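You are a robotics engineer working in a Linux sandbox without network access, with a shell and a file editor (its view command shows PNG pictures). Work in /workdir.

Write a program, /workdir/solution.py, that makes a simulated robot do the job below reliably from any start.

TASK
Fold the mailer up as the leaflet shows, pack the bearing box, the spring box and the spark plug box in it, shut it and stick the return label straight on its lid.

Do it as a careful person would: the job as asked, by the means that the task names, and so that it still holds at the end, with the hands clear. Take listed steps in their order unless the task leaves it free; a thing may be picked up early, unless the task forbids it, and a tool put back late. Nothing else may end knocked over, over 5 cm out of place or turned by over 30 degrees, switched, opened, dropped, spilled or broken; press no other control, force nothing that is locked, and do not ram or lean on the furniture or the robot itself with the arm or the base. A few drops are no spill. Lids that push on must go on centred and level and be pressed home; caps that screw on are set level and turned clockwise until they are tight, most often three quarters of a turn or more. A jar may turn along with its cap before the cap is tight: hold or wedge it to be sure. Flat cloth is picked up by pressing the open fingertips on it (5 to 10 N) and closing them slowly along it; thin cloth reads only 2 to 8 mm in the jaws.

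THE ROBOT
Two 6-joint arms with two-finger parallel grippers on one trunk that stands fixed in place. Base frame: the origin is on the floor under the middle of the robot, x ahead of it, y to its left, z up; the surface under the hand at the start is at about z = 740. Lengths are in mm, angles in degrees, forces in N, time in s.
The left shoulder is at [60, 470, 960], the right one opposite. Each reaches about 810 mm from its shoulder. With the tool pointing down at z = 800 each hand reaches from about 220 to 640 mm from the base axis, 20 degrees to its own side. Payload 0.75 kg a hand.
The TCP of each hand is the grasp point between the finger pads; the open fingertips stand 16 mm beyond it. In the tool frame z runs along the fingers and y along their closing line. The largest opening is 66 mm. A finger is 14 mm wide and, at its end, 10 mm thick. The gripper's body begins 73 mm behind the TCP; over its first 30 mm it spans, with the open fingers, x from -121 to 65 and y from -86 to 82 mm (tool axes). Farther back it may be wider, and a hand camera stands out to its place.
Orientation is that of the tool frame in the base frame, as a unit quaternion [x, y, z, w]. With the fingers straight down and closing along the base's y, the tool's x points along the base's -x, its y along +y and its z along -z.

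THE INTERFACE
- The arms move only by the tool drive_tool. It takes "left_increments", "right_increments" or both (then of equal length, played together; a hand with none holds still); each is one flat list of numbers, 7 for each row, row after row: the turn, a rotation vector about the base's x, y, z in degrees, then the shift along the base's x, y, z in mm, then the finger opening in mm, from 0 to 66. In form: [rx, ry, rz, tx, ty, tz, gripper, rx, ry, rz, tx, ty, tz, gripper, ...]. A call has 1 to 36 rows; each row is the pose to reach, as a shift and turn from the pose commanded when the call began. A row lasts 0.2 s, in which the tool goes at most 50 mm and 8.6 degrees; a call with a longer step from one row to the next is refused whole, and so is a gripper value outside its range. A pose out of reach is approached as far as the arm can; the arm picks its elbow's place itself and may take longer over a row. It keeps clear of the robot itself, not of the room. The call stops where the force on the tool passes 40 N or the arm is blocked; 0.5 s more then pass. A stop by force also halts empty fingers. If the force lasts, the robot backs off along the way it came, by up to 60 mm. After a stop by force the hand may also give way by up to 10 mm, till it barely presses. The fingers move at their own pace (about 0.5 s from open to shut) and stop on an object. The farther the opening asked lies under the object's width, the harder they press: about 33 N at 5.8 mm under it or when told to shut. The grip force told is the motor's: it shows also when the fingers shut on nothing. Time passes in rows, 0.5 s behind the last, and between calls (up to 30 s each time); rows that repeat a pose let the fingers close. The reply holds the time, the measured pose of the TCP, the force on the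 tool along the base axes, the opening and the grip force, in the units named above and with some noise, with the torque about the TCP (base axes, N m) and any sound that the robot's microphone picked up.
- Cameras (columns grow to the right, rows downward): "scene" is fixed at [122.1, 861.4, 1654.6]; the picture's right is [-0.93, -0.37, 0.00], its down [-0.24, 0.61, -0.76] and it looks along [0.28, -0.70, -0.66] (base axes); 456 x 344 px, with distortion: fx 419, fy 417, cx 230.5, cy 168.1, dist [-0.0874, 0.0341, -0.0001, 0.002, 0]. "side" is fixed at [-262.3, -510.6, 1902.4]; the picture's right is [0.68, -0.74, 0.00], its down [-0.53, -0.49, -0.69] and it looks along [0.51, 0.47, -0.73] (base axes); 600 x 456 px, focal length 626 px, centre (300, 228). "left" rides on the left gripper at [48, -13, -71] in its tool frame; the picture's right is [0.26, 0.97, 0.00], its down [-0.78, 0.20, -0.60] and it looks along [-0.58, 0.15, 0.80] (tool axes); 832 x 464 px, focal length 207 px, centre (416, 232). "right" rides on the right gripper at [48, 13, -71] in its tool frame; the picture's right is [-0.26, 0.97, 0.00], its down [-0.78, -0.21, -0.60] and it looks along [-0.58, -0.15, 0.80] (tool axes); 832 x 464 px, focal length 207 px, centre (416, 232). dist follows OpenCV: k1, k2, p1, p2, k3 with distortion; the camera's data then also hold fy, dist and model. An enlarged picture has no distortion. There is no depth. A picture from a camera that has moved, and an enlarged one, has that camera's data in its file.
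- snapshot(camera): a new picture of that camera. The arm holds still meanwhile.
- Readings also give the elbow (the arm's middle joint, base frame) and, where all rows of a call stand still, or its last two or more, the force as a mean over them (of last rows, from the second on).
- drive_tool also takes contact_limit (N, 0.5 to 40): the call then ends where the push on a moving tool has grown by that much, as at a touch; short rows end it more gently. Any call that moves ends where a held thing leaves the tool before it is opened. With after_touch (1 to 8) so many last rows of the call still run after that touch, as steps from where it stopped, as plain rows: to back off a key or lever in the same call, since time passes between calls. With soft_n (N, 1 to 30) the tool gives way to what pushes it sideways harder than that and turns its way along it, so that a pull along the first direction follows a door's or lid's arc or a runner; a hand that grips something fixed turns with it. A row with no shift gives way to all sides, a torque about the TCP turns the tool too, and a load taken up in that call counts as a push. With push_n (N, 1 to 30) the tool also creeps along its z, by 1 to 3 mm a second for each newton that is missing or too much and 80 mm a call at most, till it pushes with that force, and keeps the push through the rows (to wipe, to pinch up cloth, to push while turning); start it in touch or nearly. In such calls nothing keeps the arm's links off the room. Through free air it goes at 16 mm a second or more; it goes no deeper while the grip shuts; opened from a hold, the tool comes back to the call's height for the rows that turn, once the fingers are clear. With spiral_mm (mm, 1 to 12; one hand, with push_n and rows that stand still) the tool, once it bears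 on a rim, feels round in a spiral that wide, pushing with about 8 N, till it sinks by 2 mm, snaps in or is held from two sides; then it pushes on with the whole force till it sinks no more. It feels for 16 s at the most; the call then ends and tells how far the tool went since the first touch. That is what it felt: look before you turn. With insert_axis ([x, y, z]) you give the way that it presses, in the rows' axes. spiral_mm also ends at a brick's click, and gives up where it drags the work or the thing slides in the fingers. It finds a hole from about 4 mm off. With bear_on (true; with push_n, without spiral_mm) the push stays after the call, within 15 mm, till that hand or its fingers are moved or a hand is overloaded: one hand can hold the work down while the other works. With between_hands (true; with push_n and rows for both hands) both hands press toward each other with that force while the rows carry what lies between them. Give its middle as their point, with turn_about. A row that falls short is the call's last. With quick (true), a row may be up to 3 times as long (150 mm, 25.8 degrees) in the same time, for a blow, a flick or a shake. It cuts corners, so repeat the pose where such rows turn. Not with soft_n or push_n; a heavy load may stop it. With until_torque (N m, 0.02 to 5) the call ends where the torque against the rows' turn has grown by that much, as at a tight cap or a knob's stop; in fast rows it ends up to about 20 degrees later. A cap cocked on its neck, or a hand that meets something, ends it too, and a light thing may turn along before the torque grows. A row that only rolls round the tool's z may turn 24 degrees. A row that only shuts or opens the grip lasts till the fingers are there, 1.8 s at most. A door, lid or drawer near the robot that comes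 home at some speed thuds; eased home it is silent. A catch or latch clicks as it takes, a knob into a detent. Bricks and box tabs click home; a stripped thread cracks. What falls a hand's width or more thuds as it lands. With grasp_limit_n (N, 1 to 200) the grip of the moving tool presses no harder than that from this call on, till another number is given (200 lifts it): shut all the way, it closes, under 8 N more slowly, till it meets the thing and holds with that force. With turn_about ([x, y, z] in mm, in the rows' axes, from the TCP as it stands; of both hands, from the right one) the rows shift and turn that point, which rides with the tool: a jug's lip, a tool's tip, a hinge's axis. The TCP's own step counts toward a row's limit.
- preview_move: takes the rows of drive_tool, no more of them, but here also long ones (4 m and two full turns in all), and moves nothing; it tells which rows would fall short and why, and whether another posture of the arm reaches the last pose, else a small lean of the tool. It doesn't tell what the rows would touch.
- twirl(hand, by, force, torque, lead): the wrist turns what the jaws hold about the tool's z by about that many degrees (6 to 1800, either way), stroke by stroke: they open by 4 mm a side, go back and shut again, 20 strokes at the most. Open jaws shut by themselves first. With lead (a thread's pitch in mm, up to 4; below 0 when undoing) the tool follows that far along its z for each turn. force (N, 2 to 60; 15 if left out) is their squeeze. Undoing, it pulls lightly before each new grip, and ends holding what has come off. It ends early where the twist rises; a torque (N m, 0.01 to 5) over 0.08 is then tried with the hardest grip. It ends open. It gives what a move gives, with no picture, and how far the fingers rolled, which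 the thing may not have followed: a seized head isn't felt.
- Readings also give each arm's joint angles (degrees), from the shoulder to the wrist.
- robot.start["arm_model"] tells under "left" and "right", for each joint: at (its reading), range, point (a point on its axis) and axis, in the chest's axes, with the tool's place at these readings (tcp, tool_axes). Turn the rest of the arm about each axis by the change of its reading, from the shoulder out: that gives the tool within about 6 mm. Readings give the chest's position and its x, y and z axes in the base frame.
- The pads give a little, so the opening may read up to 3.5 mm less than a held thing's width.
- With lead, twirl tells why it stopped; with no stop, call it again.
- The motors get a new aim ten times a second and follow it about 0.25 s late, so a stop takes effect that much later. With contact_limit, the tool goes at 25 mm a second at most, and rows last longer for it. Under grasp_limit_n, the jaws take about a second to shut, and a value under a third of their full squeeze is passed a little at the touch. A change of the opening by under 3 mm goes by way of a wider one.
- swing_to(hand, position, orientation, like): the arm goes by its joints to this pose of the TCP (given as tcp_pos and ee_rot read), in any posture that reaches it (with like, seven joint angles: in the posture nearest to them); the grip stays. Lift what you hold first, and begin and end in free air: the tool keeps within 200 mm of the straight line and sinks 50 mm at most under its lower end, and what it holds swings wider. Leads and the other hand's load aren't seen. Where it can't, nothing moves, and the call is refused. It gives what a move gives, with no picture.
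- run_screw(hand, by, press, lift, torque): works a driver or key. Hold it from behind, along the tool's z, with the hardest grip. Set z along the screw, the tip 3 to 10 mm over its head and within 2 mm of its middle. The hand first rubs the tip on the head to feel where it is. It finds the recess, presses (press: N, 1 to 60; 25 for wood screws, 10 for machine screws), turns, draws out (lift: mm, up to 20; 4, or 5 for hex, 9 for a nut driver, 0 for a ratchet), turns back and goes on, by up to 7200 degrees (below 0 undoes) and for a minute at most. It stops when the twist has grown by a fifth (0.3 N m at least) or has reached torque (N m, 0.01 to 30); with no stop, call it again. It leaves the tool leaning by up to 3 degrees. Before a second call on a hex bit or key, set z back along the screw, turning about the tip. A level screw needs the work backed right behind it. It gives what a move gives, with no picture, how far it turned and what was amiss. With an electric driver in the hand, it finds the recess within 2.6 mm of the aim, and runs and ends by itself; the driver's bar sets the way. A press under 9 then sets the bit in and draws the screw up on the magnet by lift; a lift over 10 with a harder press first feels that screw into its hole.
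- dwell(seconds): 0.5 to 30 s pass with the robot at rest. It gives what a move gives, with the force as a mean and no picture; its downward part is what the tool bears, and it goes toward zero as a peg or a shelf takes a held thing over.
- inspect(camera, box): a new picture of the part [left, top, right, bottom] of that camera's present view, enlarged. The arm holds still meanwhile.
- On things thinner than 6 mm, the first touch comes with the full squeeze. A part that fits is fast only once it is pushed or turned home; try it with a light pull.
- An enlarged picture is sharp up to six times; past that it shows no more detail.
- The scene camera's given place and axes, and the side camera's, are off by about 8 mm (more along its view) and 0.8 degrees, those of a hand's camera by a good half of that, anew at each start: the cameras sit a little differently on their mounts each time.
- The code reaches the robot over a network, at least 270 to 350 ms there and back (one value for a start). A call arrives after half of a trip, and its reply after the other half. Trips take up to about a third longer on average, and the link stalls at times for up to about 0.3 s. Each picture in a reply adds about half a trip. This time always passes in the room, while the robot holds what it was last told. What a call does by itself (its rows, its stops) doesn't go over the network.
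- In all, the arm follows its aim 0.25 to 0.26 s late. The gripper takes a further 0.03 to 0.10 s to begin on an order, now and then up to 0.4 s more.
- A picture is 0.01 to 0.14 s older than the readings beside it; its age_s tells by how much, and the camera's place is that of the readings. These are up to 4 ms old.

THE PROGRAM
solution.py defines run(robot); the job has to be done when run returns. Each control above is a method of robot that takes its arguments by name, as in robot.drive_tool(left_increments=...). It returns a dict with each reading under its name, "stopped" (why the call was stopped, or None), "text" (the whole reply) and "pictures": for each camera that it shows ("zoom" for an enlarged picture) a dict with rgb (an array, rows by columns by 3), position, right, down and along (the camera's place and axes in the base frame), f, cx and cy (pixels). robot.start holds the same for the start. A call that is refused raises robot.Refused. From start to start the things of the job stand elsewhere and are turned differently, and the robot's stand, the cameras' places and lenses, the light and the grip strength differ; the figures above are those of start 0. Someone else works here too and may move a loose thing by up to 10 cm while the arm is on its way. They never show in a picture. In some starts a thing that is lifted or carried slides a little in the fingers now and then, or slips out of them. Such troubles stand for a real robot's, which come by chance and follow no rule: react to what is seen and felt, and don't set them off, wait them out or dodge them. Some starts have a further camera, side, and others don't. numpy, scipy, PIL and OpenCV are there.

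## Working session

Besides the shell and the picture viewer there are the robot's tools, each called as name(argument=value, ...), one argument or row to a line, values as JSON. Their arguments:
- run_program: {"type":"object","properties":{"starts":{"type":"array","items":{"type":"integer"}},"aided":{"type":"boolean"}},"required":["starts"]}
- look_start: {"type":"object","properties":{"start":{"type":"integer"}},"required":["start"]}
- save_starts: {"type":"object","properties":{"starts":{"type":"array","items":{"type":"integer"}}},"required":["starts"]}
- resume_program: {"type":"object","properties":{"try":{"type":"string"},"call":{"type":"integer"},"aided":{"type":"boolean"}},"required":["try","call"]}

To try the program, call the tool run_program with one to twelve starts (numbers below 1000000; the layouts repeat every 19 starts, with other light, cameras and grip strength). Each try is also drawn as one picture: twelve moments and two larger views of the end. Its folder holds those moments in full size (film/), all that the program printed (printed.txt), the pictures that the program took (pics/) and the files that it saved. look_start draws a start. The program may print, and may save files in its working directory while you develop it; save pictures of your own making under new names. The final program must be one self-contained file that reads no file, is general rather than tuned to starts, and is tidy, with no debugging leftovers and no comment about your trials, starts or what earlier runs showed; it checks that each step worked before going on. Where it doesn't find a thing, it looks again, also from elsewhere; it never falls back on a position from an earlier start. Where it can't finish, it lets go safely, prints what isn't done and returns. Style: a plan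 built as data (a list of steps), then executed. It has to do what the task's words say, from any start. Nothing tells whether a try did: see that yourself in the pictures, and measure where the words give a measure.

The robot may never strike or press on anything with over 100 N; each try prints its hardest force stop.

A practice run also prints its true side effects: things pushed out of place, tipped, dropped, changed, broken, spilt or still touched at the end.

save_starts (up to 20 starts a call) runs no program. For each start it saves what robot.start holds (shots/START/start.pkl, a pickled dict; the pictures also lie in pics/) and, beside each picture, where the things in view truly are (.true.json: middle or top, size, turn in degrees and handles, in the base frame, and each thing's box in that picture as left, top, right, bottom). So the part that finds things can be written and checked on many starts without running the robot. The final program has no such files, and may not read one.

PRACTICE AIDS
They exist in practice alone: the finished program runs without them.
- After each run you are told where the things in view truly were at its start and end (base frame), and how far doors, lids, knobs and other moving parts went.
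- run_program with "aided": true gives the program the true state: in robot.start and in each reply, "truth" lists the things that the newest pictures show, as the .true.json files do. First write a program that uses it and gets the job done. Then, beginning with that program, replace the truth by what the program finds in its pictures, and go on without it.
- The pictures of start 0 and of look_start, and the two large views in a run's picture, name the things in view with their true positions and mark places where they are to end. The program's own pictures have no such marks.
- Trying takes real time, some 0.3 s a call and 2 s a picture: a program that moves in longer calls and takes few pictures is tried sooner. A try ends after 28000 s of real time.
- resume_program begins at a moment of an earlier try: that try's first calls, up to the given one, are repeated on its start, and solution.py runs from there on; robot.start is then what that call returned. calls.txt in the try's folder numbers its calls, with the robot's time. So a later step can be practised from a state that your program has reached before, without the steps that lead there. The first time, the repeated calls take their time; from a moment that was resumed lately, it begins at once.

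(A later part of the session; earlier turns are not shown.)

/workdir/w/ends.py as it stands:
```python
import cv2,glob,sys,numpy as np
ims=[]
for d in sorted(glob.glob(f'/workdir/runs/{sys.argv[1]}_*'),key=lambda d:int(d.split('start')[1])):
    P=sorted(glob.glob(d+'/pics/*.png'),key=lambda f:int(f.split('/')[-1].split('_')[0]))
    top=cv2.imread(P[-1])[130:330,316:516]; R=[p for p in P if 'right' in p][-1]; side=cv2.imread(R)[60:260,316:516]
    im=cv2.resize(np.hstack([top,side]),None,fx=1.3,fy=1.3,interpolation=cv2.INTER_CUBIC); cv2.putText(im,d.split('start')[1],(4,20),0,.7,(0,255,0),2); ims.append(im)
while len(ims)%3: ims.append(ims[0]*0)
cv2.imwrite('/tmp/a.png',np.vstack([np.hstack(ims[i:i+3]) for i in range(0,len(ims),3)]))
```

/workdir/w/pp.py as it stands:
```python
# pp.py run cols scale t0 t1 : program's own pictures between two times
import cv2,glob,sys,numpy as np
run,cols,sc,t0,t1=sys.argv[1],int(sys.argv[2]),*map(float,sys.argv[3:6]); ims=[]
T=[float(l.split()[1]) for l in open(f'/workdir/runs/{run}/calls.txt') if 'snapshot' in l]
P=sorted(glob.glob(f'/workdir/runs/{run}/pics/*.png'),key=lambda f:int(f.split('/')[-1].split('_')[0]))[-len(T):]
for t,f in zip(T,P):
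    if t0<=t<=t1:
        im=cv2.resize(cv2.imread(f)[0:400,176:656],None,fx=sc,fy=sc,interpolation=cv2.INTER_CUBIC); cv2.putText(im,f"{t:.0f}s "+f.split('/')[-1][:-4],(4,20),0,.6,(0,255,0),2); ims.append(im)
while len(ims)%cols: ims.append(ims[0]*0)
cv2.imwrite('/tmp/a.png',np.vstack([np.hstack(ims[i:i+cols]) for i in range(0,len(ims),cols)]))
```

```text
The mailer is folded, packed, shut and labelled.

start 189: the program ran to its end; ended at 2015 s after 660 calls; force stops 0; side effects: none; picture: runs/090_start189/film.png
truly, at the start (base frame, mm): mailer middle [283.0, -32.0, 741.0], turned -73.0 degrees; bearing box middle [305.0, 370.0, 749.0], turned -114.0 degrees; mailer inside top [287.0, -31.0, 743.0], turned -73.0 degrees; spring box middle [391.0, 259.0, 749.0], turned -121.0 degrees; spark plug box middle [497.0, 241.0, 751.0], turned 178.0 degrees; return label middle [314.0, -453.0, 815.0], turned -83.0 degrees; mailer back wall middle [368.0, -6.0, 741.0], turned to -0.0 degrees (shut 90.0, open 0.0); mailer right back ear middle [403.0, -126.0, 741.0], turned to 0.0 degrees (shut 90.0, open 0.0); mailer right outer wall middle [323.0, -161.0, 741.0], turned to -0.0 degrees (shut 90.0, open 0.0); mailer lid middle [450.0, 19.0, 741.0], turned to -0.0 degrees (shut 90.0, open 0.0); mailer right wall top middle [333.0, -194.0, 741.0], turned to 0.0 degrees (shut 90.0, open 0.0); mailer right lid wing middle [484.0, -91.0, 741.0], turned to 0.0 degrees (shut 90.0, open 0.0); mailer front wall middle [200.0, -58.0, 741.0], turned to 0.0 degrees (shut 90.0, open 0.0); mailer right front ear middle [237.0, -177.0, 741.0], turned to -0.0 degrees (shut 90.0, open 0.0); mailer right inner wall middle [343.0, -227.0, 741.0], turned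 to 0.0 degrees (shut 90.0, open 0.0); mailer left back ear middle [330.0, 113.0, 741.0], turned to 0.0 degrees (shut 90.0, open 0.0)
truly, at the end (base frame, mm): mailer middle [355.0, 20.0, 741.0], turned -91.0 degrees; bearing box middle [361.0, 64.0, 752.0], turned -2.0 degrees; mailer inside top [359.0, 20.0, 743.0], turned -91.0 degrees; spring box middle [361.0, -27.0, 752.0], turned 179.0 degrees; spark plug box middle [360.0, 17.0, 754.0], turned 0.0 degrees; return label middle [354.0, -5.0, 804.0], turned -90.0 degrees; label feeder middle [357.0, -448.0, 777.0], turned -83.0 degrees; mailer left wall top middle [357.0, 120.0, 804.0], turned to 90.5 degrees (shut 90.0, open 0.0); mailer left back ear middle [388.0, 119.0, 772.0], turned to 89.5 degrees (shut 90.0, open 0.0); mailer left outer wall middle [357.0, 123.0, 773.0], turned to 89.6 degrees (shut 90.0, open 0.0); mailer left lid wing middle [359.0, 110.0, 779.0], turned to 93.5 degrees (shut 90.0, open 0.0); mailer left inner wall middle [357.0, 116.0, 773.0], turned to 88.9 degrees (shut 90.0, open 0.0); mailer right wall top middle [354.0, -80.0, 805.0], turned to 90.2 degrees (shut 90.0, open 0.0); mailer right outer wall middle [354.0, -84.0, 773.0], turned to 89.6 degrees (shut 90.0, open 0.0); mailer right inner wall middle [354.0, -77.0, 774.0], turned to 89.2 degrees (shut 90.0, open 0.0); mailer right lid wing middle [356.0, -68.0, 779.0], turned to 99.6 degrees (shut 90.0, open 0.0)
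truly, parts that move: mailer back wall turns from 90 (shut) to 0 (open) degrees: -0 at the start, -0 to 148.4 on the way, 90 at the end; mailer right back ear turns from 90 (shut) to 0 (open) degrees: 0 at the start, -28.7 to 153 on the way, 89.5 at the end; mailer right outer wall turns from 90 (shut) to 0 (open) degrees: -0 at the start, -0 to 90.5 on the way, 89.6 at the end; mailer lid turns from 90 (shut) to 0 (open) degrees: -0 at the start, -4 to 95.5 on the way, 92.4 at the end; mailer right wall top turns from 90 (shut) to 0 (open) degrees: 0 at the start, -0.3 to 99.3 on the way, 90.2 at the end; mailer right lid wing turns from 90 (shut) to 0 (open) degrees: 0 at the start, 0 to 166.6 on the way, 99.6 at the end; mailer front wall turns from 90 (shut) to 0 (open) degrees: 0 at the start, 0 to 146.3 on the way, 90.4 at the end; mailer right front ear turns from 90 (shut) to 0 (open) degrees: -0 at the start, -22.9 to 151.7 on the way, 89.5 at the end
1371 s, pack the spring box: stopped in row 17 (left hand): the held thing left the tool; the commanded pose is now the measured one
The mailer is folded, packed, shut and labelled.

start 220: the program ran to its end; ended at 2064 s after 653 calls; force stops 0; side effects: none; picture: runs/090_start220/film.png
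truly, at the start (base frame, mm): mailer middle [246.0, -76.0, 741.0], turned -119.0 degrees; bearing box middle [331.0, 279.0, 749.0], turned 108.0 degrees; mailer inside top [249.0, -78.0, 743.0], turned -119.0 degrees; spring box middle [352.0, 372.0, 749.0], turned -70.0 degrees; spark plug box middle [444.0, 228.0, 751.0], turned 161.0 degrees; return label middle [454.0, -435.0, 815.0], turned -50.0 degrees; mailer left inner wall middle [346.0, 102.0, 741.0], turned to 0.0 degrees (shut 90.0, open 0.0); mailer left wall top middle [329.0, 73.0, 741.0], turned to 0.0 degrees (shut 90.0, open 0.0); mailer left outer wall middle [312.0, 42.0, 741.0], turned to -0.0 degrees (shut 90.0, open 0.0); mailer left front ear middle [231.0, 76.0, 741.0], turned to -0.0 degrees (shut 90.0, open 0.0); mailer back wall middle [323.0, -119.0, 741.0], turned to -0.0 degrees (shut 90.0, open 0.0); mailer left back ear middle [383.0, -9.0, 741.0], turned to 0.0 degrees (shut 90.0, open 0.0); mailer front wall middle [169.0, -33.0, 741.0], turned to 0.0 degrees (shut 90.0, open 0.0); mailer lid middle [398.0, -161.0, 741.0], turned to -0.0 degrees (shut 90.0, open 0.0); mailer right back ear middle [260.0, -227.0, 741.0], turned to 0.0 degrees (shut 90.0, open 0.0); mailer left lid wing middle [455.0, -61.0, 741.0], turned to 0.0 degrees (shut 90.0, open 0.0)
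truly, at the end (base frame, mm): mailer middle [365.0, 16.0, 741.0], turned -89.0 degrees; bearing box middle [367.0, 61.0, 752.0], turned 1.0 degrees; mailer inside top [369.0, 16.0, 743.0], turned -89.0 degrees; spring box middle [371.0, -30.0, 752.0], turned 0.0 degrees; spark plug box middle [372.0, 11.0, 754.0], turned -179.0 degrees; return label middle [367.0, -7.0, 804.0], turned -88.0 degrees; label feeder middle [487.0, -407.0, 777.0], turned -50.0 degrees; mailer left wall top middle [364.0, 116.0, 804.0], turned to 91.2 degrees (shut 90.0, open 0.0); mailer right wall top middle [366.0, -84.0, 805.0], turned to 89.4 degrees (shut 90.0, open 0.0); mailer left back ear middle [395.0, 116.0, 771.0], turned to 89.5 degrees (shut 90.0, open 0.0); mailer left outer wall middle [364.0, 120.0, 773.0], turned to 89.6 degrees (shut 90.0, open 0.0); mailer left lid wing middle [365.0, 107.0, 779.0], turned to 91.8 degrees (shut 90.0, open 0.0); mailer left inner wall middle [364.0, 112.0, 773.0], turned to 88.2 degrees (shut 90.0, open 0.0); mailer left front ear middle [332.0, 116.0, 772.0], turned to 89.5 degrees (shut 90.0, open 0.0); mailer right back ear middle [397.0, -84.0, 771.0], turned to 89.5 degrees (shut 90.0, open 0.0); mailer right outer wall middle [366.0, -88.0, 773.0], turned to 89.6 degrees (shut 90.0, open 0.0)
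truly, parts that move: mailer left inner wall turns from 90 (shut) to 0 (open) degrees: 0 at the start, 0 to 99.9 on the way, 88.2 at the end; mailer left wall top turns from 90 (shut) to 0 (open) degrees: 0 at the start, -0.3 to 98.4 on the way, 91.2 at the end; mailer left outer wall turns from 90 (shut) to 0 (open) degrees: -0 at the start, -0.1 to 90.5 on the way, 89.6 at the end; mailer left front ear turns from 90 (shut) to 0 (open) degrees: -0 at the start, -23.5 to 151.9 on the way, 89.5 at the end; mailer back wall turns from 90 (shut) to 0 (open) degrees: -0 at the start, -0 to 150.1 on the way, 91.2 at the end; mailer left back ear turns from 90 (shut) to 0 (open) degrees: 0 at the start, -36.1 to 153.6 on the way, 89.5 at the end; mailer front wall turns from 90 (shut) to 0 (open) degrees: 0 at the start, 0 to 146.5 on the way, 89.1 at the end; mailer lid turns from 90 (shut) to 0 (open) degrees: -0 at the start, -3 to 91.8 on the way, 91.2 at the end
563 s, fold the back wall up: it does not stay
The mailer is folded, packed, shut and labelled.

start 242: the program ran to its end; ended at 2135 s after 702 calls; force stops 0; side effects: none; picture: runs/090_start242/film.png
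truly, at the start (base frame, mm): mailer middle [368.0, 41.0, 741.0], turned -100.0 degrees; bearing box middle [742.0, 274.0, 749.0], turned -8.0 degrees; mailer inside top [372.0, 41.0, 743.0], turned -100.0 degrees; spring box middle [505.0, 355.0, 749.0], turned -138.0 degrees; spark plug box middle [387.0, 375.0, 751.0], turned 79.0 degrees; return label middle [590.0, -357.0, 815.0], turned -81.0 degrees; mailer left inner wall middle [405.0, 242.0, 741.0], turned to 0.0 degrees (shut 90.0, open 0.0); mailer left wall top middle [399.0, 208.0, 741.0], turned to 0.0 degrees (shut 90.0, open 0.0); mailer left outer wall middle [393.0, 174.0, 741.0], turned to -0.0 degrees (shut 90.0, open 0.0); mailer left front ear middle [305.0, 180.0, 741.0], turned to -0.0 degrees (shut 90.0, open 0.0); mailer left back ear middle [476.0, 149.0, 741.0], turned to 0.0 degrees (shut 90.0, open 0.0); mailer right front ear middle [261.0, -66.0, 741.0], turned to -0.0 degrees (shut 90.0, open 0.0); mailer right outer wall middle [344.0, -91.0, 741.0], turned to -0.0 degrees (shut 90.0, open 0.0); mailer front wall middle [282.0, 57.0, 741.0], turned to -0.0 degrees (shut 90.0, open 0.0); mailer right wall top middle [338.0, -126.0, 741.0], turned to 0.0 degrees (shut 90.0, open 0.0); mailer right inner wall middle [332.0, -160.0, 741.0], turned to 0.0 degrees (shut 90.0, open 0.0)
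truly, at the end (base frame, mm): mailer middle [355.0, 19.0, 741.0], turned -89.0 degrees; bearing box middle [359.0, 65.0, 752.0], turned -89.0 degrees; mailer inside top [359.0, 19.0, 743.0], turned -89.0 degrees; spring box middle [361.0, -28.0, 752.0], turned 1.0 degrees; return label middle [353.0, -3.0, 804.0], turned -88.0 degrees; mailer left wall top middle [353.0, 119.0, 805.0], turned to 89.7 degrees (shut 90.0, open 0.0); label feeder middle [632.0, -350.0, 777.0], turned -81.0 degrees; mailer left back ear middle [384.0, 119.0, 771.0], turned to 89.5 degrees (shut 90.0, open 0.0); mailer right wall top middle [356.0, -82.0, 804.0], turned to 92.4 degrees (shut 90.0, open 0.0); mailer left outer wall middle [353.0, 122.0, 773.0], turned to 89.6 degrees (shut 90.0, open 0.0); mailer left lid wing middle [355.0, 110.0, 779.0], turned to 92.7 degrees (shut 90.0, open 0.0); mailer left inner wall middle [353.0, 115.0, 774.0], turned to 89.7 degrees (shut 90.0, open 0.0); mailer left front ear middle [322.0, 118.0, 772.0], turned to 89.5 degrees (shut 90.0, open 0.0); mailer right back ear middle [387.0, -81.0, 771.0], turned to 89.5 degrees (shut 90.0, open 0.0); mailer right outer wall middle [356.0, -85.0, 773.0], turned to 89.6 degrees (shut 90.0, open 0.0); mailer right inner wall middle [356.0, -78.0, 773.0], turned to 87.0 degrees (shut 90.0, open 0.0)
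truly, parts that move: mailer left inner wall turns from 90 (shut) to 0 (open) degrees: 0 at the start, 0 to 100.1 on the way, 89.7 at the end; mailer left wall top turns from 90 (shut) to 0 (open) degrees: 0 at the start, -0.2 to 99.5 on the way, 89.7 at the end; mailer left outer wall turns from 90 (shut) to 0 (open) degrees: -0 at the start, -0 to 90.5 on the way, 89.6 at the end; mailer left front ear turns from 90 (shut) to 0 (open) degrees: -0 at the start, -19.4 to 152.8 on the way, 89.5 at the end; mailer left back ear turns from 90 (shut) to 0 (open) degrees: 0 at the start, -27.8 to 152.4 on the way, 89.5 at the end; mailer right front ear turns from 90 (shut) to 0 (open) degrees: -0 at the start, -19.4 to 152.7 on the way, 89.5 at the end; mailer right outer wall turns from 90 (shut) to 0 (open) degrees: -0 at the start, -0 to 90.5 on the way, 89.6 at the end; mailer front wall turns from 90 (shut) to 0 (open) degrees: -0 at the start, -0 to 145 on the way, 90 at the end
229 s, move the bearing box out of the way: the bearing box is out of reach
The mailer is folded, packed, shut and labelled.
```

```bash
cd /workdir; cmp solution.py old/solution_088.py && cmp solution.py runs/090_start242/solution.py && echo same; python3 w/pp.py 090_start242 4 0.6 1590 1680; cp /tmp/a.png /tmp/b.png; python3 w/ends.py 090
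```

```text
same
```

View /tmp/a.png

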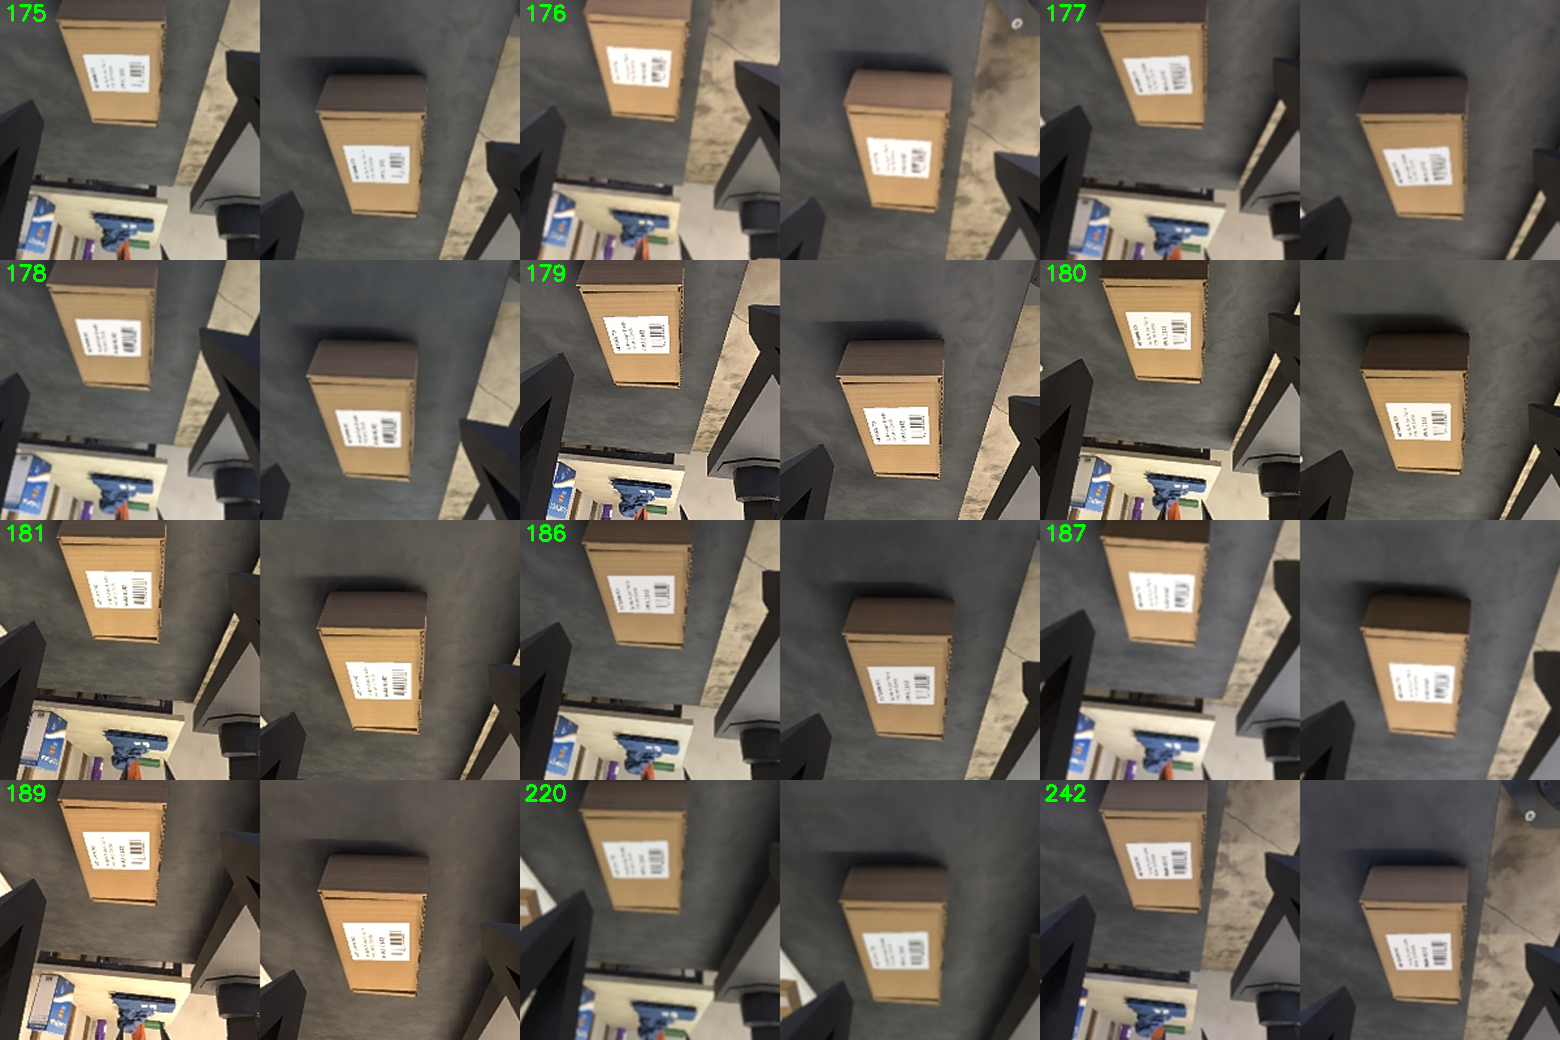

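View /tmp/b.png

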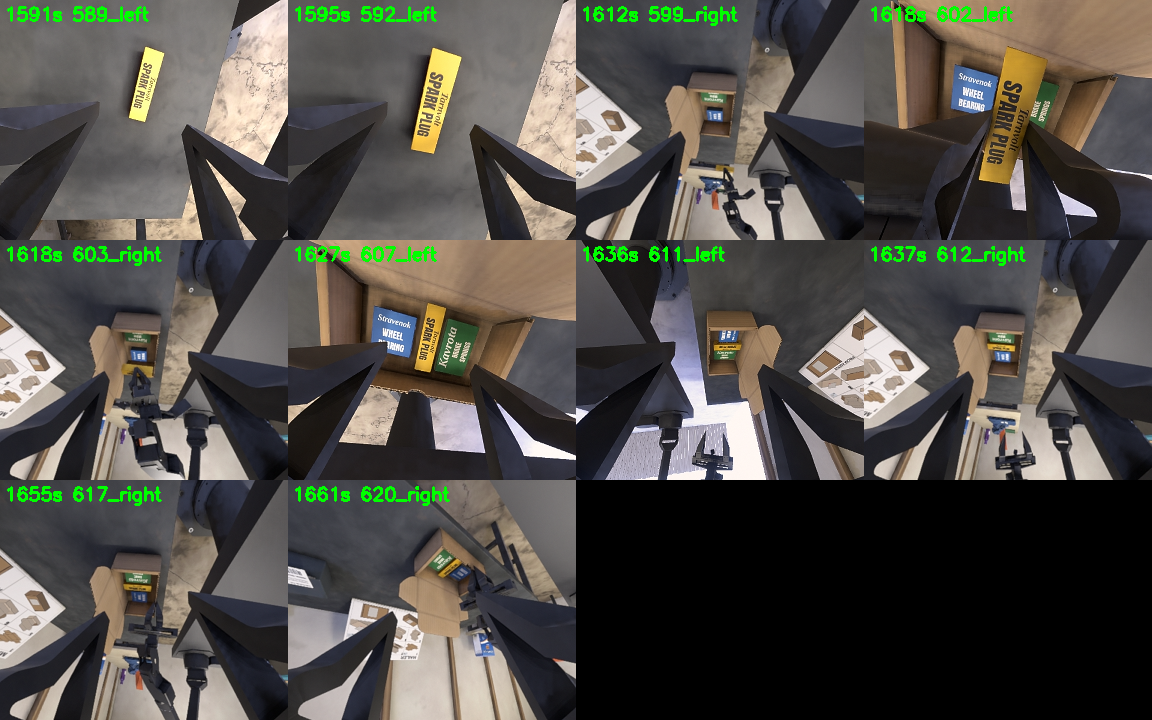

